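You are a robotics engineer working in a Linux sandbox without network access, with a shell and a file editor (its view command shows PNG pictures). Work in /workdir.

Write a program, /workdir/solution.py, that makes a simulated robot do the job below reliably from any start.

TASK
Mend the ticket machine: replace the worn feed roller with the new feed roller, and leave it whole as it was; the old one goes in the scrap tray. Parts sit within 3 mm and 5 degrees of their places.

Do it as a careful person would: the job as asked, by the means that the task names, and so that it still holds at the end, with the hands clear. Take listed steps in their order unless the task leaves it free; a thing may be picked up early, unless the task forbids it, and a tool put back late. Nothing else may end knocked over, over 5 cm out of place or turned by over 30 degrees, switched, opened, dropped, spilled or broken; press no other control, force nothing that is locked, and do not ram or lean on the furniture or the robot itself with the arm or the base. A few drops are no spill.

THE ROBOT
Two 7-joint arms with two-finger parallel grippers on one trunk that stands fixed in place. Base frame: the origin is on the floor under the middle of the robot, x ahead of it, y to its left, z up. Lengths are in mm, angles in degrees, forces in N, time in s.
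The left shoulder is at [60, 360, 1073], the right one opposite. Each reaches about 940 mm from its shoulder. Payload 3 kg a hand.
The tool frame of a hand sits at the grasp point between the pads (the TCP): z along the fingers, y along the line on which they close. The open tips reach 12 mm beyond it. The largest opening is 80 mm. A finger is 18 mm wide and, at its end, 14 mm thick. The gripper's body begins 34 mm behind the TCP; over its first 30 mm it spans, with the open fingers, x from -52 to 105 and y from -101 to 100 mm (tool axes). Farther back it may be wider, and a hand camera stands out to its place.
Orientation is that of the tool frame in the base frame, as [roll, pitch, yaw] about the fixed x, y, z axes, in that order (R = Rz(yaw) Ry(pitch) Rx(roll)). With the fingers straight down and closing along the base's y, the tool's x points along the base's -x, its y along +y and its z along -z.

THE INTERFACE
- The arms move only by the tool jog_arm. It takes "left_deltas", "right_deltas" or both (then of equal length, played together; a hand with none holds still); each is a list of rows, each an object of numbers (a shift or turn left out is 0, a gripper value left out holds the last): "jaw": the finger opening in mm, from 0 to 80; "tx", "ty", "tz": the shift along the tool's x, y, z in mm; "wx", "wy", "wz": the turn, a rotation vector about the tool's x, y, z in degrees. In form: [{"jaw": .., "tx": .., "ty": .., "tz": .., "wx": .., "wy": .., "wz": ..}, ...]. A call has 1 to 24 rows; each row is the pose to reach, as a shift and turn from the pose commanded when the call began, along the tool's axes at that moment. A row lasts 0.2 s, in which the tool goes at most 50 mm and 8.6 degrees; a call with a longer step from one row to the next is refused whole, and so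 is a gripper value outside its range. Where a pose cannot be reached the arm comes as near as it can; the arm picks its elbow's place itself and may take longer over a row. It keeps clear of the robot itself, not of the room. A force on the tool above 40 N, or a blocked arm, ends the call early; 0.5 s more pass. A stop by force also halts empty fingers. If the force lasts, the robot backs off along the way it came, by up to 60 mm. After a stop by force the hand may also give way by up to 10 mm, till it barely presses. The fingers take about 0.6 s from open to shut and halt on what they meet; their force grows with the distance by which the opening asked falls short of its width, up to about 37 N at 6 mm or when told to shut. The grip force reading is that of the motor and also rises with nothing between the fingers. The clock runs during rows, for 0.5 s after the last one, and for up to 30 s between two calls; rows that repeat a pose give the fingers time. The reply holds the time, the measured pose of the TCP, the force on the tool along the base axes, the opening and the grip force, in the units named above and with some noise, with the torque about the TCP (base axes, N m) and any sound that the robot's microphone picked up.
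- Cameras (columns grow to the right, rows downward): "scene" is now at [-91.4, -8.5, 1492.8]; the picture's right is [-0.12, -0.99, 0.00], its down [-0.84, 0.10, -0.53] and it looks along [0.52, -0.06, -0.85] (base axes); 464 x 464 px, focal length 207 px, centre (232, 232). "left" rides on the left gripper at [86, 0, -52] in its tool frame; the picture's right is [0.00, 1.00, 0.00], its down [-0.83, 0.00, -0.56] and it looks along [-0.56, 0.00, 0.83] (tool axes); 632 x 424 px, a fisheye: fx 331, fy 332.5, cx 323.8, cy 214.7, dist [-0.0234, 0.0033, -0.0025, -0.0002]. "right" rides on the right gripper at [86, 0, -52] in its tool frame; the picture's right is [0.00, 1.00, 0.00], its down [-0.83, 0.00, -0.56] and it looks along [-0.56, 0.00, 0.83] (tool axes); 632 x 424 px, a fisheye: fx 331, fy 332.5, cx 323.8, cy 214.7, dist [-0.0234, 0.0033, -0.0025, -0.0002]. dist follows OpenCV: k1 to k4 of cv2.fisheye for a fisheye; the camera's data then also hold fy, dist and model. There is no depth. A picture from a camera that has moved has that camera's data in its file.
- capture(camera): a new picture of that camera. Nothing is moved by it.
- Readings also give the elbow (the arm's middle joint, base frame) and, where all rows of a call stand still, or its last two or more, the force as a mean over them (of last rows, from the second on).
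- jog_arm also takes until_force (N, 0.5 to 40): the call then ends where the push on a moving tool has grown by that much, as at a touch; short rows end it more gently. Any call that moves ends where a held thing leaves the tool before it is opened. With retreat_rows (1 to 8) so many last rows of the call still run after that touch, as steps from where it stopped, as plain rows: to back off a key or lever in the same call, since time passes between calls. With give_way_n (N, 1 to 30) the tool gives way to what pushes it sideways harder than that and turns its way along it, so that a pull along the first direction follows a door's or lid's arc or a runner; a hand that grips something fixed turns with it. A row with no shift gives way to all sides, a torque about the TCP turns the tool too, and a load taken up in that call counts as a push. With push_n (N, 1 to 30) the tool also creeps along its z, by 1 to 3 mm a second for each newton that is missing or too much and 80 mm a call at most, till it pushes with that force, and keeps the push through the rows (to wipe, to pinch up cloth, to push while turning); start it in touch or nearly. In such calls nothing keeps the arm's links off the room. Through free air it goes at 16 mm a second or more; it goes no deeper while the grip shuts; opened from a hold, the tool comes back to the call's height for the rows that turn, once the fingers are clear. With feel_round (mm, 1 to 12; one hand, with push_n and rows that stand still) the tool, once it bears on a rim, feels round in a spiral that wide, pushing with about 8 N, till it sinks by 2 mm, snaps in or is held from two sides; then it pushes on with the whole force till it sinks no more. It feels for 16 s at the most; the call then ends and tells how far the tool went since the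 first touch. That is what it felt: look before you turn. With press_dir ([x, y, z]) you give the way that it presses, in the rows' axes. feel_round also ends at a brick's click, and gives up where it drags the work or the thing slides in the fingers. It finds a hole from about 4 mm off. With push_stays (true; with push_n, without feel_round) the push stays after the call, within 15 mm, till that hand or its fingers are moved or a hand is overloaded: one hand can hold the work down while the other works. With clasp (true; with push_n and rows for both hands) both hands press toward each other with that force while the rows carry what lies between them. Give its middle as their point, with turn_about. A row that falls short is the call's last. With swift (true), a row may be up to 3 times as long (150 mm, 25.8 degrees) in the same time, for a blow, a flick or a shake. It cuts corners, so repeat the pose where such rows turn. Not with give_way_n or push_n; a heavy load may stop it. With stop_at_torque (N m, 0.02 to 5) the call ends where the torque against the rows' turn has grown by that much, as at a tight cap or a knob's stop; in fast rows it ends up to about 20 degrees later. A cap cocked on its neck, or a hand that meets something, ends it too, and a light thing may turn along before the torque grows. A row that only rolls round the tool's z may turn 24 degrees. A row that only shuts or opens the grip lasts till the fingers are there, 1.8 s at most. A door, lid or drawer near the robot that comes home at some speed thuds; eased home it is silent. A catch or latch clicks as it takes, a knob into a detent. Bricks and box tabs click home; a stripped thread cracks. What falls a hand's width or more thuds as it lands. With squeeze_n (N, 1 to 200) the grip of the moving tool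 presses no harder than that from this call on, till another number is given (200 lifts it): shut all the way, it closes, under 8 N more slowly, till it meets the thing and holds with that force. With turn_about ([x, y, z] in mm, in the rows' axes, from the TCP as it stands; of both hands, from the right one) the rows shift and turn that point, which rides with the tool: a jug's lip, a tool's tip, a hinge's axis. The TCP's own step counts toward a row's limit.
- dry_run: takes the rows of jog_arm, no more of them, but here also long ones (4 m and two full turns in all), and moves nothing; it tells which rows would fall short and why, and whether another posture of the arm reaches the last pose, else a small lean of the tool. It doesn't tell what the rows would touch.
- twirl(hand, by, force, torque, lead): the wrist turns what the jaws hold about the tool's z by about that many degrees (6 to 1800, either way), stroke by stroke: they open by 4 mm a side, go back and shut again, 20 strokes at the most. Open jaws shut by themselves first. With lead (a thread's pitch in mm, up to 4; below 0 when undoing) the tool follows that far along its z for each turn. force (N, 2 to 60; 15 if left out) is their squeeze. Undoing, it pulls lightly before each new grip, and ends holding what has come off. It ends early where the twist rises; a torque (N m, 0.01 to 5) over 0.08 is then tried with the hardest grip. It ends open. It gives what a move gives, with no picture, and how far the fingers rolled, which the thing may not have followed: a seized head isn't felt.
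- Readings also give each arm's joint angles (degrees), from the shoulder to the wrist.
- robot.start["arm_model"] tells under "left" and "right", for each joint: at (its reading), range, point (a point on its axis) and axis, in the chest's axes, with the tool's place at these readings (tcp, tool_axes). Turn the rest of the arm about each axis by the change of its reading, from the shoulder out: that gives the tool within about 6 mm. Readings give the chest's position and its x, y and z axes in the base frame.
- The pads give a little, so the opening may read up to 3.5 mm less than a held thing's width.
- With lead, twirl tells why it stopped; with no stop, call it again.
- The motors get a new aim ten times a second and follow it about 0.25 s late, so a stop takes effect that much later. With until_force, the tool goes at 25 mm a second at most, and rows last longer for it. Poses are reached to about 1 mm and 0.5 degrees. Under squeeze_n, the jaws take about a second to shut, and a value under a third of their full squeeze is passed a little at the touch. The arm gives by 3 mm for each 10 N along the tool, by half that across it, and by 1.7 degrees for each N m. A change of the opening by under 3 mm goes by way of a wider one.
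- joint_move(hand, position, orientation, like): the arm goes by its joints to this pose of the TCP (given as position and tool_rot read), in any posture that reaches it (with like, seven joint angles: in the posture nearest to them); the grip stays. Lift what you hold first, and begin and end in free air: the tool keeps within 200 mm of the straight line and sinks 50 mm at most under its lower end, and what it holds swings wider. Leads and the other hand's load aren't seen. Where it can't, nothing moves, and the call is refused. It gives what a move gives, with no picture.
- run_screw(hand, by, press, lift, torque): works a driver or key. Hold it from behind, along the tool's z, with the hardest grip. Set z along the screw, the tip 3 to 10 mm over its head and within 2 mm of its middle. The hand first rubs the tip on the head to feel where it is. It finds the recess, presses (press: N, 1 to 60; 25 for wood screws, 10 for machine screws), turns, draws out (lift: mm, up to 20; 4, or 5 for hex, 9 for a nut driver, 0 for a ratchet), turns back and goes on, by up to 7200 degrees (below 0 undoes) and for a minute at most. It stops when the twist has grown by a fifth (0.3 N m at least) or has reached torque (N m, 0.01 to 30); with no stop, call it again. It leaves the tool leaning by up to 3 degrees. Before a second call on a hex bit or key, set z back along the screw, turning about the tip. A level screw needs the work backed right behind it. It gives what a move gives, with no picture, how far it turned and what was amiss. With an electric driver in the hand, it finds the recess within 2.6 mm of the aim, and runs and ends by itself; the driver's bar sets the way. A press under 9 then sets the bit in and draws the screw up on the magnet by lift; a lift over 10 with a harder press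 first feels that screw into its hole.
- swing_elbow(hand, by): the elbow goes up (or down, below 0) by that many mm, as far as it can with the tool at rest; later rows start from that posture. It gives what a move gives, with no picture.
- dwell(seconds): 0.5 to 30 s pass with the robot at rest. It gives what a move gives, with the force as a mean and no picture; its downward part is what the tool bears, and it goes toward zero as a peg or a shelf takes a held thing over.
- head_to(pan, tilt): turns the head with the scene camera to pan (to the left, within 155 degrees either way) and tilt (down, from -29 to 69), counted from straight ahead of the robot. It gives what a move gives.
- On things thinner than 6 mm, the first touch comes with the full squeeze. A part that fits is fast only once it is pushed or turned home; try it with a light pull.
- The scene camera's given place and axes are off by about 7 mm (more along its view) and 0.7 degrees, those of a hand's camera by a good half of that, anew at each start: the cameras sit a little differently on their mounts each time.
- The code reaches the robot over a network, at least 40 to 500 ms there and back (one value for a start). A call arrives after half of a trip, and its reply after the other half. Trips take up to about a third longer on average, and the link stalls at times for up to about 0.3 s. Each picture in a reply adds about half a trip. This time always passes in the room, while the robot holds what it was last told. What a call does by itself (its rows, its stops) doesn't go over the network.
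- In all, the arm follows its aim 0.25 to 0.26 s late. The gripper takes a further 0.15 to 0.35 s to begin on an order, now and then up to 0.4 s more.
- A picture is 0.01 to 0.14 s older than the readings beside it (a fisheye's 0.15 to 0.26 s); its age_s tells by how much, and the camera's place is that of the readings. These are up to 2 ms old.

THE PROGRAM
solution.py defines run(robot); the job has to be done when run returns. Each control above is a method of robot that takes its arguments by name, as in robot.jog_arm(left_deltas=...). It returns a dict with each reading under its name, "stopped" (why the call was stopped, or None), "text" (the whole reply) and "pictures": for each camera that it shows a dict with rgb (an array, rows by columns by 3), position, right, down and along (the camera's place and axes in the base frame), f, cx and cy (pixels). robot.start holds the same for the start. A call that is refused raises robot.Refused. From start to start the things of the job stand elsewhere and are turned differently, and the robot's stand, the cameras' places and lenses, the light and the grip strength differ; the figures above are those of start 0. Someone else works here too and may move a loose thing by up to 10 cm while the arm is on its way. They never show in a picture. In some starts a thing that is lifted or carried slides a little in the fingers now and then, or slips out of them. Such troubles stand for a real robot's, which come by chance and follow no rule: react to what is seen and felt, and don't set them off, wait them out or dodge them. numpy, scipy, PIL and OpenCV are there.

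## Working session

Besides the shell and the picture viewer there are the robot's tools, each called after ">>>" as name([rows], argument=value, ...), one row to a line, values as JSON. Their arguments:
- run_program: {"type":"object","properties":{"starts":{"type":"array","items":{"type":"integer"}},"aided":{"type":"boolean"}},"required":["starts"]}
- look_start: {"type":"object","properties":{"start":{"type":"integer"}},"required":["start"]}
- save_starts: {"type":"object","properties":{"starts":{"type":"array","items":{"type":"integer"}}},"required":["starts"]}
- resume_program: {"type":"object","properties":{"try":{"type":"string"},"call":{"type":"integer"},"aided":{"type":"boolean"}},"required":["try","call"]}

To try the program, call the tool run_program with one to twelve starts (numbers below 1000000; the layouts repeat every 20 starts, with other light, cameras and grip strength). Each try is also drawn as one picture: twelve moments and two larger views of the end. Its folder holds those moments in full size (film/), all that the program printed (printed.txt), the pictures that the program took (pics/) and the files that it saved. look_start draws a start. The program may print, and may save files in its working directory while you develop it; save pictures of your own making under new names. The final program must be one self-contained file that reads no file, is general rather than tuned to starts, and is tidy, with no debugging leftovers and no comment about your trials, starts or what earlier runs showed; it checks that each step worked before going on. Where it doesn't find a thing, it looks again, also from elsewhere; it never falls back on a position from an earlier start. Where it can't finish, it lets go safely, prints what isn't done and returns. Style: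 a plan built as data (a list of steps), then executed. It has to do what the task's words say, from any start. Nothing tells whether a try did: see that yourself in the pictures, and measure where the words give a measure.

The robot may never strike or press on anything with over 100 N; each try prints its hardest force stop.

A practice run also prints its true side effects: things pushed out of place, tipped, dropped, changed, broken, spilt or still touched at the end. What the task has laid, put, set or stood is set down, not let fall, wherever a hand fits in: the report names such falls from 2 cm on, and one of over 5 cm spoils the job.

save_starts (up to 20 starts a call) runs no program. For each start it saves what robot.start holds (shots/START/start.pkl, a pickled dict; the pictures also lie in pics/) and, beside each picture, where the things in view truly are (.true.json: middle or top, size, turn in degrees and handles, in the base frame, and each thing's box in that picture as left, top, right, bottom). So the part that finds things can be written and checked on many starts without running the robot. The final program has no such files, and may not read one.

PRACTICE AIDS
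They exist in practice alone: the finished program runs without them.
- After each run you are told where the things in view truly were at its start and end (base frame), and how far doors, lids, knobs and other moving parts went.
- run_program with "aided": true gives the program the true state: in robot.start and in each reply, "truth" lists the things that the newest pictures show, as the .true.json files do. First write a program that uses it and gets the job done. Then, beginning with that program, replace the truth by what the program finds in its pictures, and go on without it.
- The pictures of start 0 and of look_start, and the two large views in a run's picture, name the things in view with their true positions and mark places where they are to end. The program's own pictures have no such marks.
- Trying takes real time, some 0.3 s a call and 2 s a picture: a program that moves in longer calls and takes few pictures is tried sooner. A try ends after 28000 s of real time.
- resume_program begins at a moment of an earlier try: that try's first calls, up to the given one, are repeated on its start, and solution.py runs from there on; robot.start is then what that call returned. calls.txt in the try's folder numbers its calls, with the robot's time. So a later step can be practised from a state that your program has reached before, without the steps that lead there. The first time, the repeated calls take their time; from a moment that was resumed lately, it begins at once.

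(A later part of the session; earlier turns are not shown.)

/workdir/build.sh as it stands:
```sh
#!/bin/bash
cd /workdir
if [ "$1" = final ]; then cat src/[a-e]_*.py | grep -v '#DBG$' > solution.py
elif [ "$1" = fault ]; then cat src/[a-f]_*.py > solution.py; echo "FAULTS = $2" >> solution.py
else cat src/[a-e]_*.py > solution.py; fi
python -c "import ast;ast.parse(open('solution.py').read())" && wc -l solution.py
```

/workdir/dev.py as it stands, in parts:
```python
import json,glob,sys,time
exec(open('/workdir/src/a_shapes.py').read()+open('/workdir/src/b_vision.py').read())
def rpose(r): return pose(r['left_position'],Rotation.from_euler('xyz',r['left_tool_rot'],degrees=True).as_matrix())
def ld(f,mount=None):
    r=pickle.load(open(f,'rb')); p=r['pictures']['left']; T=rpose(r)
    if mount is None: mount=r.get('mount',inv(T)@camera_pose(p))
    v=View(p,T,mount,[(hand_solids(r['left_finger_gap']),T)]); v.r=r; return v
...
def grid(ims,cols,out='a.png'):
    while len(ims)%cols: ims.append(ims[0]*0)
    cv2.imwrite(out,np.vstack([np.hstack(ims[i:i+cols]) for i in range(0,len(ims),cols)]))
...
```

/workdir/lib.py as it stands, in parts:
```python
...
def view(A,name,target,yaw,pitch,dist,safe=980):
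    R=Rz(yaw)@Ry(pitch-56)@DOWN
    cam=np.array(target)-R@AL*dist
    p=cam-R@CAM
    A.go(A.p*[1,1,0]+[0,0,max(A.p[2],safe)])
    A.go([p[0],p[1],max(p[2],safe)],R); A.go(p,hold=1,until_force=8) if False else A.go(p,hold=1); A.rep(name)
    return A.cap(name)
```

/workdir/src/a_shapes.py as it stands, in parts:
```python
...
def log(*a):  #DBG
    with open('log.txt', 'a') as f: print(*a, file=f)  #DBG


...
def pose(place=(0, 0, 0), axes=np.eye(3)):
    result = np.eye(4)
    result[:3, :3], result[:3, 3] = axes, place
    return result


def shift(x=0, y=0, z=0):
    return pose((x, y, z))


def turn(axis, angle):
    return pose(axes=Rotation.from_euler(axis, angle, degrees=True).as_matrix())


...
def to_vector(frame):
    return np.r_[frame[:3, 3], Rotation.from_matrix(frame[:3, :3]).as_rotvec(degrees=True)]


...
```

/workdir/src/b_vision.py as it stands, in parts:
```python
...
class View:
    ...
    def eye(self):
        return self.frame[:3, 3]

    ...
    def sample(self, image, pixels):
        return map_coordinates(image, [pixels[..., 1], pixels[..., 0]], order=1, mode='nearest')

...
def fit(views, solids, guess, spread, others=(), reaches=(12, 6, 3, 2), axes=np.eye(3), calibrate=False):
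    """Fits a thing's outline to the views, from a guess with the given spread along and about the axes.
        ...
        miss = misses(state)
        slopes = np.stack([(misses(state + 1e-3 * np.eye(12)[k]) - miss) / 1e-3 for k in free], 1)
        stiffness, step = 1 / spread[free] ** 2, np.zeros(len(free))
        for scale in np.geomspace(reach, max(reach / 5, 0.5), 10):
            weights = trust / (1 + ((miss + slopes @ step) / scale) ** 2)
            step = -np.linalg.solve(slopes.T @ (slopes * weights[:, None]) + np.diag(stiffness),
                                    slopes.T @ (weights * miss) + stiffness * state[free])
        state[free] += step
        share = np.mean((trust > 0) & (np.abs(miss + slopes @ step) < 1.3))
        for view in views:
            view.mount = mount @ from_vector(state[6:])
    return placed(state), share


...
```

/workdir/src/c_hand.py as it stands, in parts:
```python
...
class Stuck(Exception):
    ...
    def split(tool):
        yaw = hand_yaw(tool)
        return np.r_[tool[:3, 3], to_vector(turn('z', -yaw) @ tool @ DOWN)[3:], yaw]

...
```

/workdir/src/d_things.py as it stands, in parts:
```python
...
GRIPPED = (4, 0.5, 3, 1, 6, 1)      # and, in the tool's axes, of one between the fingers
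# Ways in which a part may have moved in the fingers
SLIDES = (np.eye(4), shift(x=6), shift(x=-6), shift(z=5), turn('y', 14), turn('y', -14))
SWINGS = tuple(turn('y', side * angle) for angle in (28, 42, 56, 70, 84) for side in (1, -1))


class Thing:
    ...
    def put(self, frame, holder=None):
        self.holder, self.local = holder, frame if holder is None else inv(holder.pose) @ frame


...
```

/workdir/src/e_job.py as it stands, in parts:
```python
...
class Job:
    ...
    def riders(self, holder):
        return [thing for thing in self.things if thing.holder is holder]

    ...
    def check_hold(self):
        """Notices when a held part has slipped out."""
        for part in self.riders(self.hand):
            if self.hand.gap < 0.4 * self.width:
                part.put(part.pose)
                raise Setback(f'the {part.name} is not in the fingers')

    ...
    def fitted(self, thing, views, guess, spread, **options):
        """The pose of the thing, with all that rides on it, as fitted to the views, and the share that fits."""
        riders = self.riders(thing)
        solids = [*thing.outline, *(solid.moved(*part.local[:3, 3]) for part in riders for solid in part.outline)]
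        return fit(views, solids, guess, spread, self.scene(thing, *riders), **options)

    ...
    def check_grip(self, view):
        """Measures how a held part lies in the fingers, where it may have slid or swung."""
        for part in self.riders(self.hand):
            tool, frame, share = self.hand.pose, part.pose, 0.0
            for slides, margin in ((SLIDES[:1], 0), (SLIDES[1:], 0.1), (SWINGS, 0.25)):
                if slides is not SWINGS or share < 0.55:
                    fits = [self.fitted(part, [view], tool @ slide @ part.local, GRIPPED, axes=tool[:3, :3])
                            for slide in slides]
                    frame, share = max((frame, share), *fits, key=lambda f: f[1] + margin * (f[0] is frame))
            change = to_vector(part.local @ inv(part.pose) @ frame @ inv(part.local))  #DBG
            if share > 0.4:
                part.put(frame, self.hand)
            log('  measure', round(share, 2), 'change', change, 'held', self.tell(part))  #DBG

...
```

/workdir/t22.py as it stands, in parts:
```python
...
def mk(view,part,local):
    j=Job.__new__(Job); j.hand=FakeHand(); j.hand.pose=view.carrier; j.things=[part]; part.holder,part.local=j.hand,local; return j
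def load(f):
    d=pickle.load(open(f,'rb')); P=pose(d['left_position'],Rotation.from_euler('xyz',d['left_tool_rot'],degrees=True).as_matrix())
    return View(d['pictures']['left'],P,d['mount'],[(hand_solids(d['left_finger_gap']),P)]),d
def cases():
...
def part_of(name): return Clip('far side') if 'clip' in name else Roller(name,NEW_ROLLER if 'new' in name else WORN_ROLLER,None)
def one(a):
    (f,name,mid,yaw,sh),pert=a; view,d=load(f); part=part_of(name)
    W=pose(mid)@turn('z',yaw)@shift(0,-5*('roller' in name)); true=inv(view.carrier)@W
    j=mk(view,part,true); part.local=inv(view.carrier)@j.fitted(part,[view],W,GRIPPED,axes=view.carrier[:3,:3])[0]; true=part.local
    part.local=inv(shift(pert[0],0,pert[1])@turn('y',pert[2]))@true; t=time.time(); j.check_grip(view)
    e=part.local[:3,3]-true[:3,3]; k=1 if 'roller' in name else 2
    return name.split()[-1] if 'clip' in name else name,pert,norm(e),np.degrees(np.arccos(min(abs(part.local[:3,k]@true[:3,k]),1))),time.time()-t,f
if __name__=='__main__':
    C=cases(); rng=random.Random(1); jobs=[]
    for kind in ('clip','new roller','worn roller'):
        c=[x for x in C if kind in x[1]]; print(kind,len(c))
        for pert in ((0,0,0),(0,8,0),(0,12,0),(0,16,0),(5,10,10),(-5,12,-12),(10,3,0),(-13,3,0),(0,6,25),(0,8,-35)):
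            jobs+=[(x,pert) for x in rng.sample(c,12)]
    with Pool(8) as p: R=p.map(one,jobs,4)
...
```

```bash
cd /workdir && python - <<'EOF'
def sub(p,a,b):
    s=open(p).read(); assert s.count(a)==1,(p,a,s.count(a)); open(p,'w').write(s.replace(a,b))
sub('src/d_things.py','''SLIDES = (np.eye(4), shift(x=6), shift(x=-6), shift(z=5), turn('y', 14), turn('y', -14))
SWINGS = tuple(turn('y', side * angle) for angle in (28, 42, 56, 70, 84) for side in (1, -1))
''','''SLIDES = [*(shift(x=x) for x in (5, -5, 10, -10, 15, -15)), *(shift(z=z) for z in (5, -5, 10, 15)),
          *(shift(z=z) @ turn('y', angle) for z in (0, 6, 12) for angle in (14, -14))]
SWINGS = [shift(z=z) @ turn('y', side * angle) for z in (0, 7) for angle in range(28, 85, 14) for side in (1, -1)]
''')
s=open('src/e_job.py').read()
a=s.index("        for part in self.riders(self.hand):\n            tool, frame, share = self.hand.pose, part.pose, 0.0"); b=s.index("            change = to_vector(part.local @")
s=s[:a]+'''        def refitted(slide):
            return self.fitted(part, [view], tool @ slide @ part.local, GRIPPED, axes=tool[:3, :3])

        tool = self.hand.pose
        for part in self.riders(self.hand):
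            frame, share = refitted(np.eye(4))
            for slides, enough, margin in ((SLIDES, 0.9, 0.1), (SWINGS, 0.7, 0.2)):
                if share < enough:
                    frame, share = max((frame, share), *map(refitted, slides),
                                       key=lambda f: f[1] + margin * (f[0] is frame))
'''+s[b:]
s=s.replace("            if share > 0.4:\n                part.put(frame, self.hand)","            self.last_share = share  #DBG\n            if share > 0.4:\n                part.put(frame, self.hand)")
open('src/e_job.py','w').write(s)
s=open('t22.py').read()
s=s.replace("time.time()-t,f\n","time.time()-t,f,j.last_share\n").replace("Pool(8)","Pool(2)")
s+='''    for kind in ('clip','new roller','worn roller'):
        for ok in (1,0): print(kind,ok,np.percentile([r[6] for r in R if r[0]==kind and ((r[2]<1.5)&(r[3]<4))==ok] or [0],(0,10,50,90,100)))
        print([(r[1],round(float(r[2]),1),round(r[3]),round(float(r[6]),2)) for r in R if r[0]==kind and not((r[2]<1.5)&(r[3]<4))][:40])
'''
open('t22.py','w').write(s)
EOF
./build.sh; time OMP_NUM_THREADS=1 python t22.py
```

```text
1347 solution.py
clip 216
new roller 60
worn roller 49
clip (0, 0, 0):12 (0, 8, 0):9 (0, 12, 0):7 (0, 16, 0):5 (5, 10, 10):5 (-5, 12, -12):5 (10, 3, 0):11 (-13, 3, 0):9 (0, 6, 25):1 (0, 8, -35):2 t 0.41
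new roller (0, 0, 0):11 (0, 8, 0):10 (0, 12, 0):12 (0, 16, 0):12 (5, 10, 10):12 (-5, 12, -12):11 (10, 3, 0):12 (-13, 3, 0):12 (0, 6, 25):12 (0, 8, -35):9 t 2.13
worn roller (0, 0, 0):12 (0, 8, 0):12 (0, 12, 0):12 (0, 16, 0):12 (5, 10, 10):12 (-5, 12, -12):12 (10, 3, 0):12 (-13, 3, 0):12 (0, 6, 25):12 (0, 8, -35):4 t 1.93
[('new roller', np.float64(42.1), 39, 'runs/024_start46/v26.pkl')]
clip 1 [0.59 0.79 1.   1.   1.  ]
clip 0 [0.64 0.75 0.98 1.   1.  ]
[((0, 8, 0), 2.0, 7, 1.0), ((0, 8, 0), 0.4, 9, 1.0), ((0, 8, 0), 1.1, 7, 0.81), ((0, 12, 0), 0.7, 6, 0.7), ((0, 12, 0), 0.5, 10, 0.86), ((0, 12, 0), 0.5, 12, 0.9), ((0, 12, 0), 1.6, 6, 0.76), ((0, 12, 0), 0.6, 10, 0.79), ((0, 16, 0), 1.4, 5, 1.0), ((0, 16, 0), 1.1, 5, 0.98), ((0, 16, 0), 0.6, 12, 0.88), ((0, 16, 0), 0.7, 5, 0.98), ((0, 16, 0), 1.0, 7, 0.86), ((0, 16, 0), 0.7, 10, 0.75), ((0, 16, 0), 0.3, 10, 0.78), ((5, 10, 10), 1.0, 16, 0.64), ((5, 10, 10), 0.4, 5, 1.0), ((5, 10, 10), 0.5, 9, 0.95), ((5, 10, 10), 0.3, 14, 0.85), ((5, 10, 10), 0.2, 7, 1.0), ((5, 10, 10), 0.7, 5, 1.0), ((5, 10, 10), 0.2, 6, 0.93), ((-5, 12, -12), 1.1, 9, 0.77), ((-5, 12, -12), 0.8, 4, 1.0), ((-5, 12, -12), 2.5, 9, 0.65), ((-5, 12, -12), 1.3, 8, 0.84), ((-5, 12, -12), 1.2, 6, 1.0), ((-5, 12, -12), 1.2, 7, 0.9), ((-5, 12, -12), 4.7, 16, 1.0), ((10, 3, 0), 0.7, 12, 0.84), ((-13, 3, 0), 0.3, 4, 0.98), ((-13, 3, 0), 0.6, 5, 1.0), ((-13, 3, 0), 0.4, 5, 1.0), ((0, 6, 25), 0.7, 9, 0.71), ((0, 6, 25), 0.4, 10, 0.97), ((0, 6, 25), 0.3, 7, 0.98), ((0, 6, 25), 0.3, 14, 0.94), ((0, 6, 25), 0.6, 11, 0.98), ((0, 6, 25), 0.5, 7, 0.98), ((0, 6, 25), 0.5, 11, 1.0)]
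new roller 1 [0.63 0.76 0.84 0.9  0.95]
new roller 0 [0.59 0.62 0.76 0.92 0.92]
[((0, 0, 0), 42.1, 39, 0.92), ((0, 8, 0), 1.8, 3, 0.7), ((0, 8, 0), 1.6, 0, 0.92), ((-5, 12, -12), 11.2, 7, 0.76), ((0, 8, -35), 9.0, 36, 0.65), ((0, 8, -35), 1.6, 2, 0.83), ((0, 8, -35), 17.9, 38, 0.59)]
worn roller 1 [0.84 0.87 0.91 0.93 0.95]
worn roller 0 [0.71 0.74 0.8  0.82 0.85]
[((0, 8, -35), 11.7, 31, 0.8), ((0, 8, -35), 5.8, 38, 0.79), ((0, 8, -35), 8.6, 38, 0.71), ((0, 8, -35), 14.6, 30, 0.81), ((0, 8, -35), 9.7, 34, 0.8), ((0, 8, -35), 2.9, 35, 0.75), ((0, 8, -35), 10.0, 33, 0.81), ((0, 8, -35), 13.4, 36, 0.85)]
real	4m54.495s
user	9m28.765s
sys	0m2.692s
```

```bash
cd /workdir && cat > t23.py <<'EOF'
from t22 import *
def tilt(L): return np.degrees(np.arctan2(L[0,2],-L[2,2]))
def two(a):
    (f,name,mid,yaw,sh)=a; view,d=load(f); part=part_of(name); W=pose(mid)@turn('z',yaw); T=view.carrier; L0=inv(T)@W; j=mk(view,part,L0); out=[]
    for spread,reaches in ((GRIPPED,(12,6,3,2)),((4,.5,3,1,15,1),(12,6,3,2)),((4,.5,3,1,15,1),(12,6,3,3,2,2)),((4,.5,3,1,30,1),(12,6,4,3,3,2,2,2))):
        for p in (0,14,-14,25,-25):
            F,s=j.fitted(part,[view],T@turn('y',p)@L0,spread,axes=T[:3,:3],reaches=reaches); out.append((tilt(inv(T)@F)-tilt(L0),s))
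    return out
if __name__=='__main__':
    C=random.Random(2).sample([x for x in cases() if 'clip' in x[1]],60)
    with Pool(2) as p: R=np.array(p.map(two,C))
    R=R.reshape(len(C),4,5,2)
    for k in range(4): print('median',np.median(R[:,k,:,0],0),'p90abs',np.percentile(np.abs(R[:,k,:,0]),90,axis=0),'share',np.median(R[:,k,:,1],0))
EOF
time OMP_NUM_THREADS=1 python t23.py; python - <<'EOF'
exec(open('/workdir/dev.py').read())
ims=[]
for f in ('runs/024_start46/v26.pkl','runs/024_start47/v13.pkl','runs/025_start49/v06.pkl','runs/025_start51/v06.pkl','runs/025_start52/v06.pkl','runs/018_start26/v06.pkl'):
    v=ld(f); im=(255*(v.rgb[:,:,::-1]/255.)**0.7).astype(np.uint8); ims.append(cv2.resize(im[250:424,220:430],None,fx=2.5,fy=2.5,interpolation=cv2.INTER_CUBIC))
grid(ims,3)
EOF
grep -A2 "view 26" runs/024_start46/log.txt | cut -c1-200
```

```text
median [-0.03 -5.09  9.09 -7.35 14.62] p90abs [ 1.35 11.93 11.88 19.39 18.9 ] share [1.   0.97 0.97 0.95 0.91]
median [-0.25 -2.1   3.97 -3.1   9.04] p90abs [ 2.37  9.62 11.21 13.94 17.15] share [1.   1.   0.98 0.98 0.97]
median [-0.25 -2.41  5.84 -3.08  8.16] p90abs [ 2.17  9.11 12.08 15.6  17.29] share [1.   1.   0.97 0.98 0.97]
median [-0.34 -1.52  2.43 -1.81  5.35] p90abs [ 2.73  7.07 10.54 10.37 12.87] share [1.   1.   1.   0.98 0.99]
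   view 26
  measure 0.69 change [-0.93 -0.15  0.85  0.01 -0.74 -0.19] held new roller [440.  219.2 813.8] yaw 0.1 lean 91 TRUE off [ 0.  -1.8 -0.2] yaw -180.0 tilt 91
   jog 5 None {'until_force': 3} t 223.7 at [438.9 279.7 800.7] -88.9 err [ 0.64 -0.88 -0.24 -0.16  0.05 -0.05] F [0.1, 0.3, -1.0] gap 11.6  
real	0m38.663s
user	1m9.948s
sys	0m0.794s
```

View /workdir/a.png

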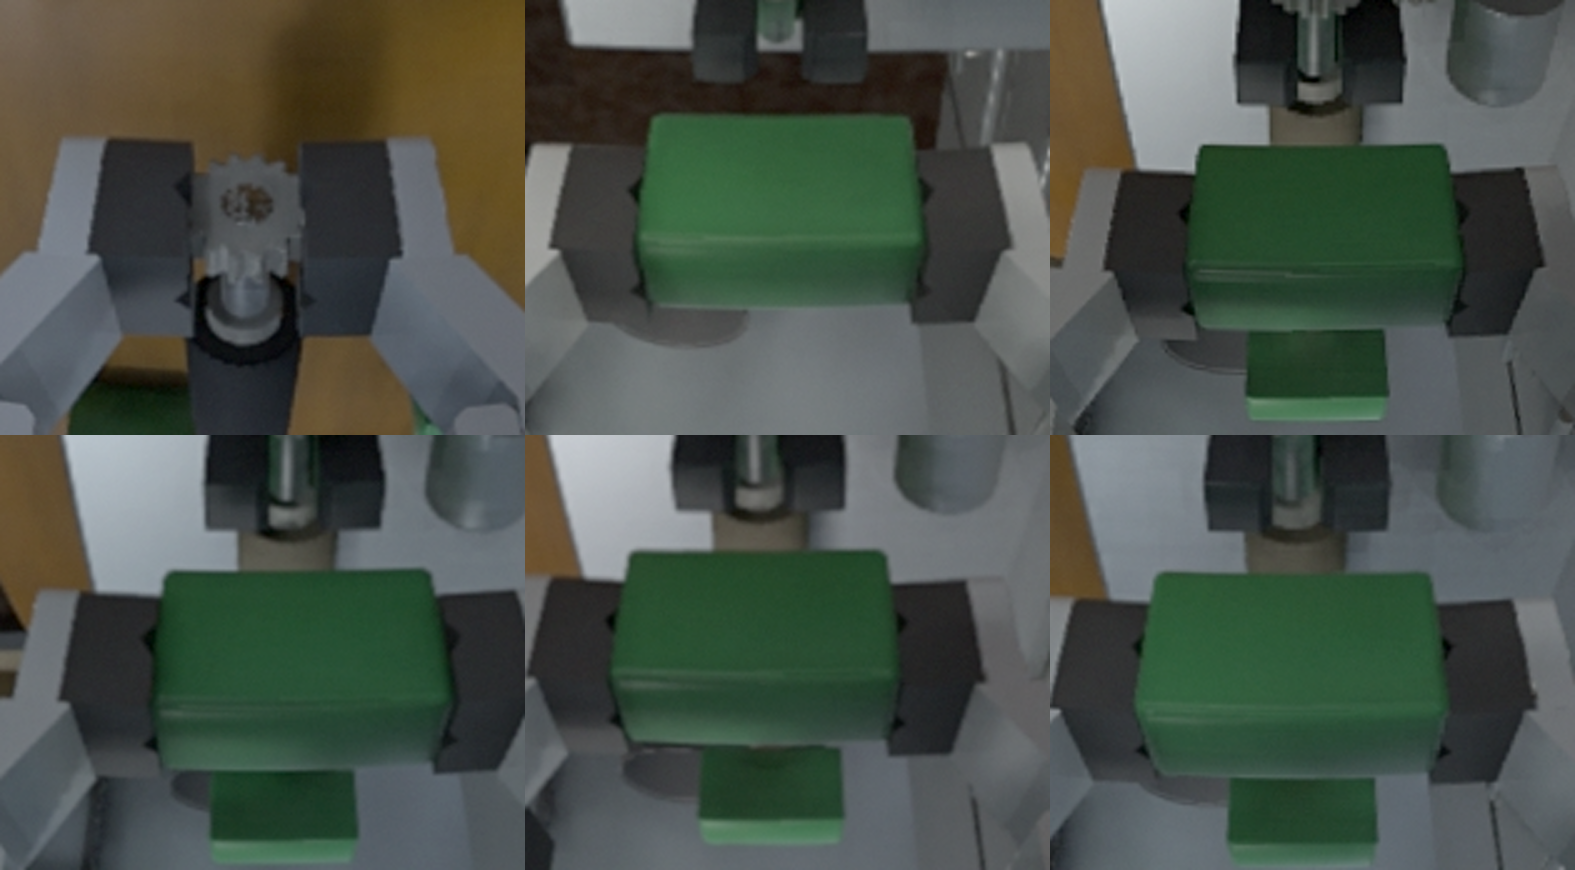

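```bash
cd /workdir && python - <<'EOF'
import glob,numpy as np
for r in sorted(glob.glob('runs/*')):
    try: L=open(r+'/log.txt').read().split('\n')
    except: continue
    for l in L:
        if ' held ' in l and l.startswith('  measure') and 'change [' in l:
            c=np.array(l.split('change [')[1].split(']')[0].split(),float)
            off=np.array(l.split('TRUE off [')[1].split(']')[0].split(),float) if 'TRUE off' in l else np.zeros(3)
            if np.abs(c[:3]).max()>3 or abs(c[4])>6 or np.abs(off).max()>3: print(r[5:],l.split()[1],c.round(0),' '.join(l.split(' held ')[1].split())[:130])
EOF
python - <<'EOF'
import cv2,numpy as np
a=[cv2.resize((255*(cv2.imread(f'/workdir/runs/026_start106/pics/{i:03d}_left.png')/255.)**.7).astype(np.uint8)[215:424,220:430],None,fx=2,fy=2,interpolation=cv2.INTER_CUBIC) for i in (97,101,106,109,114,125)]
cv2.imwrite('/workdir/a.png',np.vstack([np.hstack(a[:3]),np.hstack(a[3:])]))
EOF
```

```text
014_start20 0.86 [  0.  -1.   1.  -0. -12.  -0.] gear side clip [ 357.8 -100.7 874.9] yaw -6.9 lean 12
014_start22 1.0 [-1.  0.  3. -0.  1. -0.] gear side clip [424.9 -63.5 867.4] yaw 2.9 lean 1
017_start6 0.78 [-0. -4. -1. -0.  0. -2.] new roller [460. -67. 820.8] yaw 64.1 lean 79 TRUE off [-0. 0. -0.2] yaw 127.0 tilt 102
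018_start27 1.0 [ 1.  1. -2.  0.  7.  0.] far side clip [487.3 160.1 815.1] yaw -0.5 lean 7
021_start40 1.0 [-0.  0.  2. -0. 17.  0.] gear side clip [355.3 153.7 811.9] yaw -4.0 lean 87 TRUE off [ 0.3 0.7 -0.1] yaw -149.0 tilt 90
021_start40 1.0 [-2.  1.  2.  0. 19. -0.] gear side clip [357. 156.7 813. ] yaw -14.3 lean 88 TRUE off [0. 0.7 0. ] yaw 88.0 tilt 90
021_start41 0.69 [ -7.   1.   1.  -0. -86.   0.] new roller [510.5 -37.1 855.5] yaw -29.0 lean 175 TRUE off [ 0.5 5.9 24.5] yaw -8.0 tilt 90
021_start41 0.6 [-5. -1. -1.  0. 72. -0.] new roller [503.9 335.2 826.5] yaw 14.8 lean 69 TRUE off [ 1.9 -4.8 -6.5] yaw 98.0 tilt 122
021_start41 0.88 [-8.  0. -1.  1. 75.  1.] new roller [507.7 -48.9 840.3] yaw 5.3 lean 15 TRUE off [-1.3 -6.9 9.3] yaw -6.0 tilt 90
021_start41 0.81 [  1.  -0.   8.  -1. -75.  -1.] new roller [499.3 333.6 841.4] yaw 12.9 lean 114 TRUE off [ 0.3 -0.4 0.4] yaw -37.0 tilt 65
021_start41 1.0 [-12.   0.   7.   0.  -5.  -0.] far side clip [760.5 173.1 819. ] yaw -178.8 lean 115 TRUE off [ -0.5 -13.9 -0. ] yaw -89.0 tilt 121
021_start42 0.86 [-10.   0.   1.   0.  92.   0.] new roller [ 426.2 -107. 833.7] yaw 142.6 lean 3 TRUE off [-0.8 -0. 2.7] yaw 3.0 tilt 90
021_start42 0.46 [-0. -0.  0. -1. 80.  1.] new roller [571.2 235.6 850.5] yaw -152.1 lean 64 TRUE off [-1.8 7.6 0.5] yaw -131.0 tilt 70
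021_start42 0.77 [-17.   0.   3.   0.   8.  -1.] new roller [442.1 283.5 836.2] yaw 90.9 lean 73 TRUE off [-9.9 0.5 3.2] yaw -164.0 tilt 73
021_start44 0.82 [-9.  0.  1.  1. 92.  1.] new roller [ 429.5 -145.4 832.9] yaw 150.1 lean 3 TRUE off [0.5 0.6 1.9] yaw -3.0 tilt 90
021_start44 0.41 [ 1. -0. -0. -1. 80.  1.] new roller [612.9 93.4 849. ] yaw -151.7 lean 64 TRUE off [-2.1 7.4 -0. ] yaw -131.0 tilt 70
021_start44 0.38 [-2.  0.  1.  0. -2. -1.] new roller [711.7 89.3 832.1] yaw 90.1 lean 65 TRUE off [7.7 0.3 0.1] yaw -177.0 tilt 73
021_start44 1.0 [-1. -1.  1. -0. 16. -0.] far side clip [489.2 166.4 812.2] yaw 3.5 lean 87 TRUE off [0.2 0.4 0.2] yaw 99.0 tilt 90
021_start44 1.0 [-7.  0.  4.  0. -0. -0.] far side clip [489.5 163. 805.1] yaw 1.4 lean 70 TRUE off [-0.5 -4. -5.9] yaw 65.0 tilt 90
021_start44 0.94 [-1. -0.  1. -0.  0. -0.] far side clip [489.5 160.9 816.3] yaw 0.1 lean 10 TRUE off [-0.5 -9.1 0.3] yaw -91.0 tilt 30
024_start47 1.0 [-0.  0.  5.  1. -1. -0.] gear side clip [ 436.2 -125.9 871.1] yaw -3.7 lean 2 TRUE off [ 0.2 -0.9 -0.9] yaw -94.0 tilt 1
025_start40 0.95 [-3.  0.  3.  0.  7. -0.] far side clip [478.9 176.1 815.1] yaw 90.2 lean 8 TRUE off [-0.1 0.1 -2.9] yaw -180.0 tilt 15
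025_start43 0.8 [ 3. -1. -3. -0.  4. -1.] new roller [333.8 24.3 809.7] yaw 93.3 lean 86 TRUE off [-4.2 -0.7 -1.3] yaw 95.0 tilt 90
025_start43 0.89 [-5. -0.  4. -0. -5. -0.] new roller [469.5 356.2 833. ] yaw 0.4 lean 70 TRUE off [-0.5 -1.8 -1. ] yaw -62.0 tilt 111
025_start43 0.76 [ 3.  1. -3. -0. 12.  0.] far side clip [ 342.8 -107.2 876.1] yaw 1.8 lean 12 TRUE off [-1.2 5.8 3.1] yaw -88.0 tilt 6
025_start43 0.67 [-4.  0.  1. -0.  6. -0.] far side clip [ 342. -125.5 834.2] yaw 3.1 lean 7 TRUE off [-1. 2.5 2.2] yaw -88.0 tilt 18
025_start43 0.79 [  2.   0.   1.   0. -10.  -0.] far side clip [405.3 302.2 814.1] yaw -44.7 lean 1 TRUE off [2.3 3.2 1.1] yaw -135.0 tilt 15
025_start50 0.88 [-4.  0.  4.  0.  9. -0.] gear side clip [529. 330.7 813.9] yaw 90.4 lean 5 TRUE off [-1. 0.7 -4.1] yaw -180.0 tilt 15
025_start52 1.0 [ -4.  -0.   5.  -0. -13.   0.] far side clip [498.7 323.2 817.1] yaw -0.5 lean 11 TRUE off [-0.3 -5.8 0.1] yaw 90.0 tilt 157
025_start52 0.92 [-2. -0.  1.  0. 13.  0.] far side clip [501.2 339. 812.6] yaw 178.4 lean 167 TRUE off [-0.8 -1. -1.4] yaw 89.0 tilt 180
025_start52 1.0 [-5.  0.  6.  0. 11.  0.] far side clip [498.9 328.4 810.6] yaw 89.9 lean 8 TRUE off [-1.1 0.4 -6.4] yaw 0.0 tilt 20
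```

View /workdir/a.png

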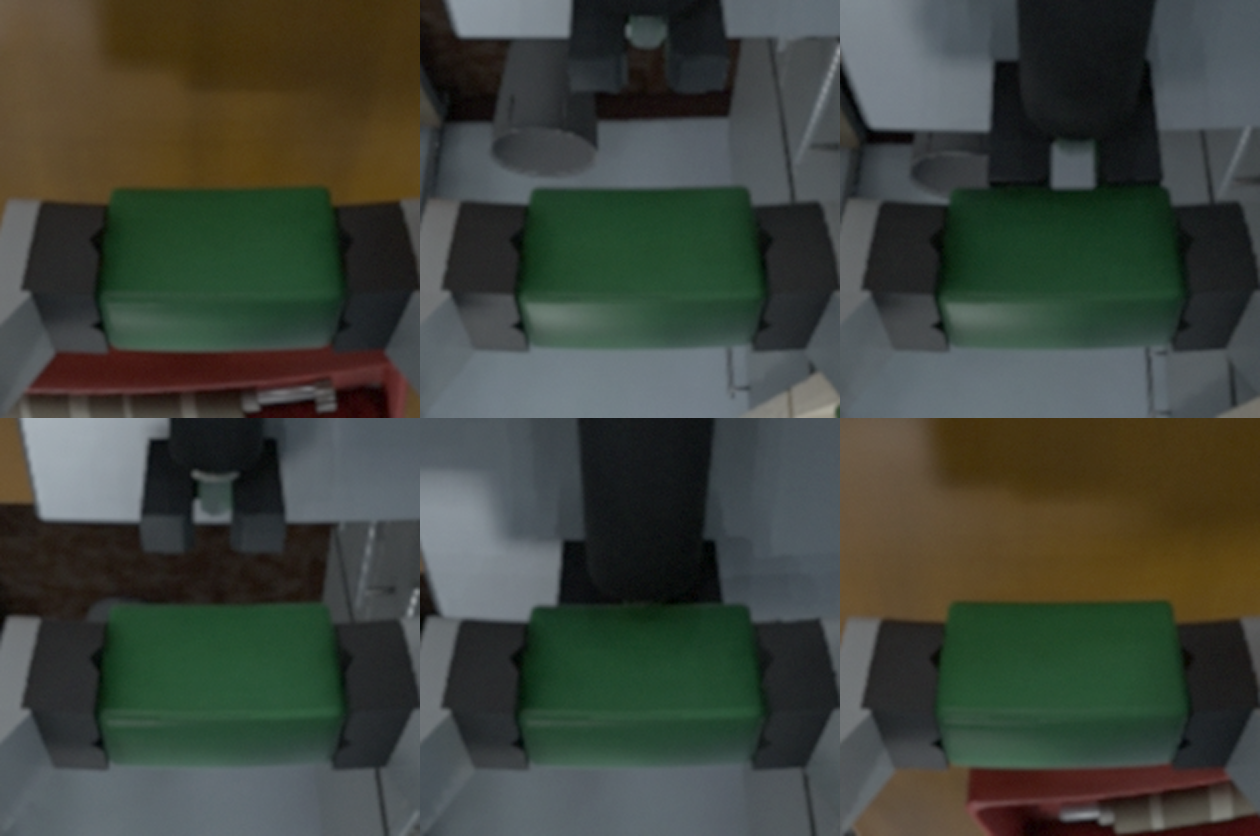

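```bash
cd /workdir && python - <<'EOF'
def sub(p,a,b):
    s=open(p).read(); assert s.count(a)==1,(p,a,s.count(a)); open(p,'w').write(s.replace(a,b))
sub('src/d_things.py','''SLIDES = [*(shift(x=x) for x in (5, -5, 10, -10, 15, -15)), *(shift(z=z) for z in (5, -5, 10, 15)),
          *(shift(z=z) @ turn('y', angle) for z in (0, 6, 12) for angle in (14, -14))]
SWINGS = [shift(z=z) @ turn('y', side * angle) for z in (0, 7) for angle in range(28, 85, 14) for side in (1, -1)]
''','''SLIDES = [*(shift(z=z) for z in (4, -4, 8, 12, 16)), *(shift(x=x) for x in (5, -5, 10, -10, 15, -15))]
SWINGS = [shift(z=z) @ turn('y', side * angle) for z in (0, 7) for angle in range(14, 85, 14) for side in (1, -1)]
''')
sub('src/e_job.py',"(SWINGS, 0.7, 0.2)","(SWINGS, 0.7, 0.25)")
sub('src/b_vision.py',"        share = np.mean((trust > 0) & (np.abs(miss + slopes @ step) < 1.3))\n","        share = np.mean((trust > 0) & (np.abs(miss + slopes @ step) < 1.3))\n        fit.count = len(trust)  #DBG\n")
EOF
./build.sh; cat > t24.py <<'EOF'
from t22 import *
def three(a):
    (f,name,mid,yaw,sh)=a; view,d=load(f); part=part_of(name); W=pose(mid)@turn('z',yaw)@shift(0,-5*('roller' in name)); T=view.carrier; L0=inv(T)@W; j=mk(view,part,L0)
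    F,s=j.fitted(part,[view],W,GRIPPED,axes=T[:3,:3]); n=fit.count; alt=[]
    if s<.8:
        for sl in SLIDES+SWINGS:
            G,t=j.fitted(part,[view],T@sl@L0,GRIPPED,axes=T[:3,:3]); e=to_vector(inv(T)@G@inv(F)@T)
            if norm(G[:3,3]-F[:3,3])>2.5 or norm(e[3:])>7: alt.append((round(float(t),2),fit.count,round(norm(G[:3,3]-F[:3,3])),round(norm(e[3:]))))
    return name,round(float(s),2),n,sorted(alt)[-2:],f,round(d['left_finger_gap'])
if __name__=='__main__':
    with Pool(2) as p: R=p.map(three,cases(),4)
    for kind in ('clip','new','worn'):
        r=[x for x in R if kind in x[0]]; print(kind,np.percentile([x[1] for x in r],(0,5,25,50,100)),np.percentile([x[2] for x in r],(0,5,25,50,100)))
        for x in r:
            if x[3] and x[3][-1][0]>x[1]-.05: print('   ',x[1:])
EOF
time OMP_NUM_THREADS=1 python t24.py
```

```text
1347 solution.py
clip [0.56 0.71 0.89 1.   1.  ] [34. 34. 34. 35. 60.]
    (0.59, 34, [(0.67, 43, 1, 73), (0.75, 53, 7, 49)], 'runs/014_start20/v06.pkl', 33)
    (0.71, 34, [(0.75, 56, 7, 49), (0.76, 42, 1, 13)], 'runs/014_start21/v06.pkl', 33)
    (0.75, 52, [(0.75, 51, 1, 11), (0.75, 53, 1, 76)], 'runs/014_start21/v27.pkl', 33)
    (0.79, 34, [(0.9, 52, 0, 96), (0.9, 52, 0, 98)], 'runs/014_start23/v27.pkl', 33)
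    (0.65, 34, [(0.71, 41, 1, 63), (0.75, 52, 0, 81)], 'runs/018_start25/v06.pkl', 32)
    (0.75, 52, [(0.73, 48, 2, 69), (0.73, 52, 1, 79)], 'runs/018_start25/v27.pkl', 33)
    (0.75, 52, [(0.74, 54, 1, 75), (0.75, 52, 1, 80)], 'runs/018_start26/v06.pkl', 32)
    (0.65, 34, [(0.72, 47, 1, 81), (0.74, 54, 7, 49)], 'runs/018_start26/v32.pkl', 32)
    (0.59, 34, [(0.66, 44, 1, 57), (0.69, 52, 1, 82)], 'runs/018_start27/v06.pkl', 33)
    (0.79, 42, [(0.82, 34, 4, 16), (0.86, 35, 2, 29)], 'runs/018_start27/v23.pkl', 33)
    (0.71, 52, [(0.69, 52, 10, 54), (0.69, 52, 10, 54)], 'runs/018_start27/v28.pkl', 32)
    (0.75, 52, [(0.73, 51, 2, 81), (0.74, 50, 1, 80)], 'runs/023_start40/v06.pkl', 33)
    (0.6, 35, [(0.64, 50, 0, 73), (0.65, 51, 1, 79)], 'runs/023_start40/v84.pkl', 33)
    (0.79, 52, [(0.78, 49, 1, 63), (0.79, 52, 14, 51)], 'runs/023_start41/v42.pkl', 33)
    (0.76, 34, [(0.79, 34, 3, 12), (0.83, 52, 0, 96)], 'runs/023_start42/v61.pkl', 33)
    (0.71, 34, [(0.78, 46, 1, 79), (0.78, 49, 1, 78)], 'runs/023_start43/v06.pkl', 33)
    (0.71, 34, [(0.79, 53, 1, 16), (0.81, 52, 1, 80)], 'runs/023_start44/v71.pkl', 33)
    (0.7, 37, [(0.73, 48, 1, 79), (0.75, 60, 1, 57)], 'runs/023_start45/v06.pkl', 33)
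    (0.65, 34, [(0.71, 56, 5, 51), (0.75, 52, 1, 81)], 'runs/023_start45/v42.pkl', 33)
    (0.71, 34, [(0.79, 48, 1, 74), (0.8, 50, 0, 79)], 'runs/024_start43/v06.pkl', 33)
    (0.65, 34, [(0.67, 52, 1, 95), (0.7, 44, 1, 76)], 'runs/024_start46/v39.pkl', 32)
    (0.75, 36, [(0.79, 42, 0, 15), (0.81, 52, 1, 78)], 'runs/024_start47/v14.pkl', 33)
    (0.74, 34, [(0.8, 44, 1, 8), (0.8, 44, 1, 75)], 'runs/024_start47/v36.pkl', 32)
    (0.74, 34, [(0.77, 39, 1, 16), (0.8, 49, 0, 80)], 'runs/024_start48/v35.pkl', 33)
    (0.59, 34, [(0.66, 50, 5, 40), (0.69, 52, 1, 81)], 'runs/025_start40/v70.pkl', 33)
    (0.79, 34, [(0.85, 52, 0, 97), (0.85, 52, 0, 97)], 'runs/025_start40/v71.pkl', 33)
    (0.57, 35, [(0.61, 46, 1, 73), (0.63, 52, 3, 41)], 'runs/025_start51/v06.pkl', 33)
    (0.56, 34, [(0.73, 52, 9, 48), (0.75, 52, 9, 48)], 'runs/025_start51/v62.pkl', 32)
    (0.77, 35, [(0.82, 45, 0, 7), (0.82, 49, 1, 69)], 'runs/025_start51/v63.pkl', 32)
    (0.76, 34, [(0.8, 50, 1, 69), (0.81, 52, 1, 78)], 'runs/025_start52/v62.pkl', 32)
    (0.77, 52, [(0.76, 50, 1, 81), (0.76, 50, 2, 96)], 'runs/025_start52/v66.pkl', 32)
new [0.7  0.74 0.8  0.83 0.93] [ 66.    80.45 110.75 119.   137.  ]
    (0.74, 115, [(0.63, 126, 25, 44), (0.74, 126, 25, 43)], 'runs/023_start41/v26.pkl', 16)
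    (0.7, 69, [(0.66, 65, 3, 4), (0.91, 116, 42, 39)], 'runs/024_start46/v26.pkl', 12)
worn [0.85 0.85 0.88 0.9  0.95] [113. 115. 120. 122. 127.]
real	1m9.506s
user	2m9.957s
sys	0m2.609s
```

```bash
cd /workdir && cat build.sh && diff <(cat runs/026_start100/solution.py) <(cat solution.py) | head -200
```

```text
#!/bin/bash
cd /workdir
if [ "$1" = final ]; then cat src/[a-e]_*.py | grep -v '#DBG$' > solution.py
elif [ "$1" = fault ]; then cat src/[a-f]_*.py > solution.py; echo "FAULTS = $2" >> solution.py
else cat src/[a-e]_*.py > solution.py; fi
python -c "import ast;ast.parse(open('solution.py').read())" && wc -l solution.py
8a9
> import pickle, os  #DBG
14a16,18
> np.set_printoptions(precision=2, suppress=True, linewidth=200)  #DBG
> def log(*a):  #DBG
>     with open('log.txt', 'a') as f: print(*a, file=f)  #DBG
466a471
>         fit.count = len(trust)  #DBG
579a585
>         log('  ! untwist', self.reading('joint angles'))  #DBG
594a601
>         log('   jog', len(rows), jaw, options, 't', self.reply['time'], 'at', self.pose[:3, 3], round(hand_yaw(self.pose), 1), 'err', to_vector(inv(poses[-1]) @ self.pose), 'F', self.reading('force'), 'gap', self.gap, self.reply['stopped'] or '', self.reply.get('heard', ''))  #DBG
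616a624,627
>         if reply.get('heard'): log('  ! heard in capture', reply['heard'])  #DBG
>         self.count = getattr(self, 'count', -1) + 1  #DBG
>         pickle.dump({**self.reply, **reply, 'mount': self.mount}, open(f'v{self.count:02d}.pkl', 'wb')); log('   view', self.count)  #DBG
>         self.truth = reply.get('truth', [])  #DBG
633,634c644,645
< SLIDES = (np.eye(4), shift(x=6), shift(x=-6), shift(z=5), turn('y', 14), turn('y', -14))
< SWINGS = tuple(turn('y', side * angle) for angle in (28, 42, 56, 70, 84) for side in (1, -1))
---
> SLIDES = [*(shift(z=z) for z in (4, -4, 8, 12, 16)), *(shift(x=x) for x in (5, -5, 10, -10, 15, -15))]
> SWINGS = [shift(z=z) @ turn('y', side * angle) for z in (0, 7) for angle in range(14, 85, 14) for side in (1, -1)]
775a787,792
>   #DBG
>     def tell(self, thing):  #DBG
>         key = 'clip' if 'clip' in thing.name else thing.name.replace('roller', 'feed')  #DBG
>         mid = apply(thing.pose, {'ticket machine': (35, 0, -7), 'scrap tray': (0, 0, 11)}.get(thing.name, (0, 5 * isinstance(thing, Roller), 0)))  #DBG
>         t = sorted((t for t in self.hand.truth if key in t['name'] and 'centre' in t), key=lambda t: norm(t['centre'] - mid))  #DBG
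>         return f"{thing.name} {mid.round(1)} yaw {heading(thing.pose):.1f} lean {lean(thing.pose[:3, 1 if isinstance(thing, Roller) else 2]):.0f}" + (f" TRUE off {(mid - t[0]['centre']).round(1)} yaw {t[0]['yaw']} tilt {t[0]['tilt']}" if t else '')  #DBG
845a863
>         log('  roomiest', round(best[0], 1), round(best[2], 1), best[1] and (round(lean(-best[1][0][:3, 2])), round(hand_yaw(best[1][0])), best[1][1:]))  #DBG
873a892
>         change = to_vector(inv(thing.pose) @ frame)  #DBG
876a896
>         log('  measure', round(share, 2), 'change', change, self.tell(thing), '' if shows else 'REJECTED')  #DBG
894a915
>             log('  ! spot failed', thing.name, [(round(f[1], 2), round(float(f[2]), 2)) for f in fits])  #DBG
897a919
>             log('  ! hollow', top, bottom)  #DBG
902a925
>         log('  ! spot', round(share, 2), round(float(score), 2), self.tell(thing), np.array([f[1] for f in fits]))  #DBG
937a961,964
>         def refitted(slide):
>             return self.fitted(part, [view], tool @ slide @ part.local, GRIPPED, axes=tool[:3, :3])
> 
>         tool = self.hand.pose
939,944c966,972
<             tool, frame, share = self.hand.pose, part.pose, 0.0
<             for slides, margin in ((SLIDES[:1], 0), (SLIDES[1:], 0.1), (SWINGS, 0.25)):
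<                 if slides is not SWINGS or share < 0.55:
<                     fits = [self.fitted(part, [view], tool @ slide @ part.local, GRIPPED, axes=tool[:3, :3])
<                             for slide in slides]
<                     frame, share = max((frame, share), *fits, key=lambda f: f[1] + margin * (f[0] is frame))
---
>             frame, share = refitted(np.eye(4))
>             for slides, enough, margin in ((SLIDES, 0.9, 0.1), (SWINGS, 0.7, 0.25)):
>                 if share < enough:
>                     frame, share = max((frame, share), *map(refitted, slides),
>                                        key=lambda f: f[1] + margin * (f[0] is frame))
>             change = to_vector(part.local @ inv(part.pose) @ frame @ inv(part.local))  #DBG
>             self.last_share = share  #DBG
946a975
>             log('  measure', round(share, 2), 'change', change, 'held', self.tell(part))  #DBG
970a1000
>         log('  free place', grid[best], room[best], self.clutter[0].room[best])  #DBG
1004a1035
>             log('  ! drag', drag.stroke, drag.tool[:3, 3], room)  #DBG
1054a1086
>         log('  down', round(part.place[2] - goal[2, 3], 1))  #DBG
1101a1134
>         log('  after touch', apply(inv(self.machine.pose), part.place) - way[:3, 3])  #DBG
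1106a1140
>         log('  after feel', apply(inv(self.machine.pose), part.place) - way[:3, 3])  #DBG
1108a1143
>             log('  after look', apply(inv(self.machine.pose), part.place) - way[:3, 3])  #DBG
1122a1158
>             log('  ! press', self.hand.sound)  #DBG
1128a1165
>             log('  ! pressed', self.hand.sound)  #DBG
1138a1176
>         log('  seat', round(share, 2), offset, self.tell(part))  #DBG
1139a1178
>             log('  ! not seated?', round(share, 2), offset)  #DBG
1193a1233
>             log('  measure', round(share, 2), 'change', to_vector(inv(guess) @ frame), self.tell(self.machine))  #DBG
1229a1270
>                 log('  ! setback', setback)  #DBG
1292a1334
>                 log(title)  #DBG
1297a1340
>             log('  ! ROUND', setback)  #DBG
1299a1343
>             log('  ! STUCK', trouble)  #DBG
```

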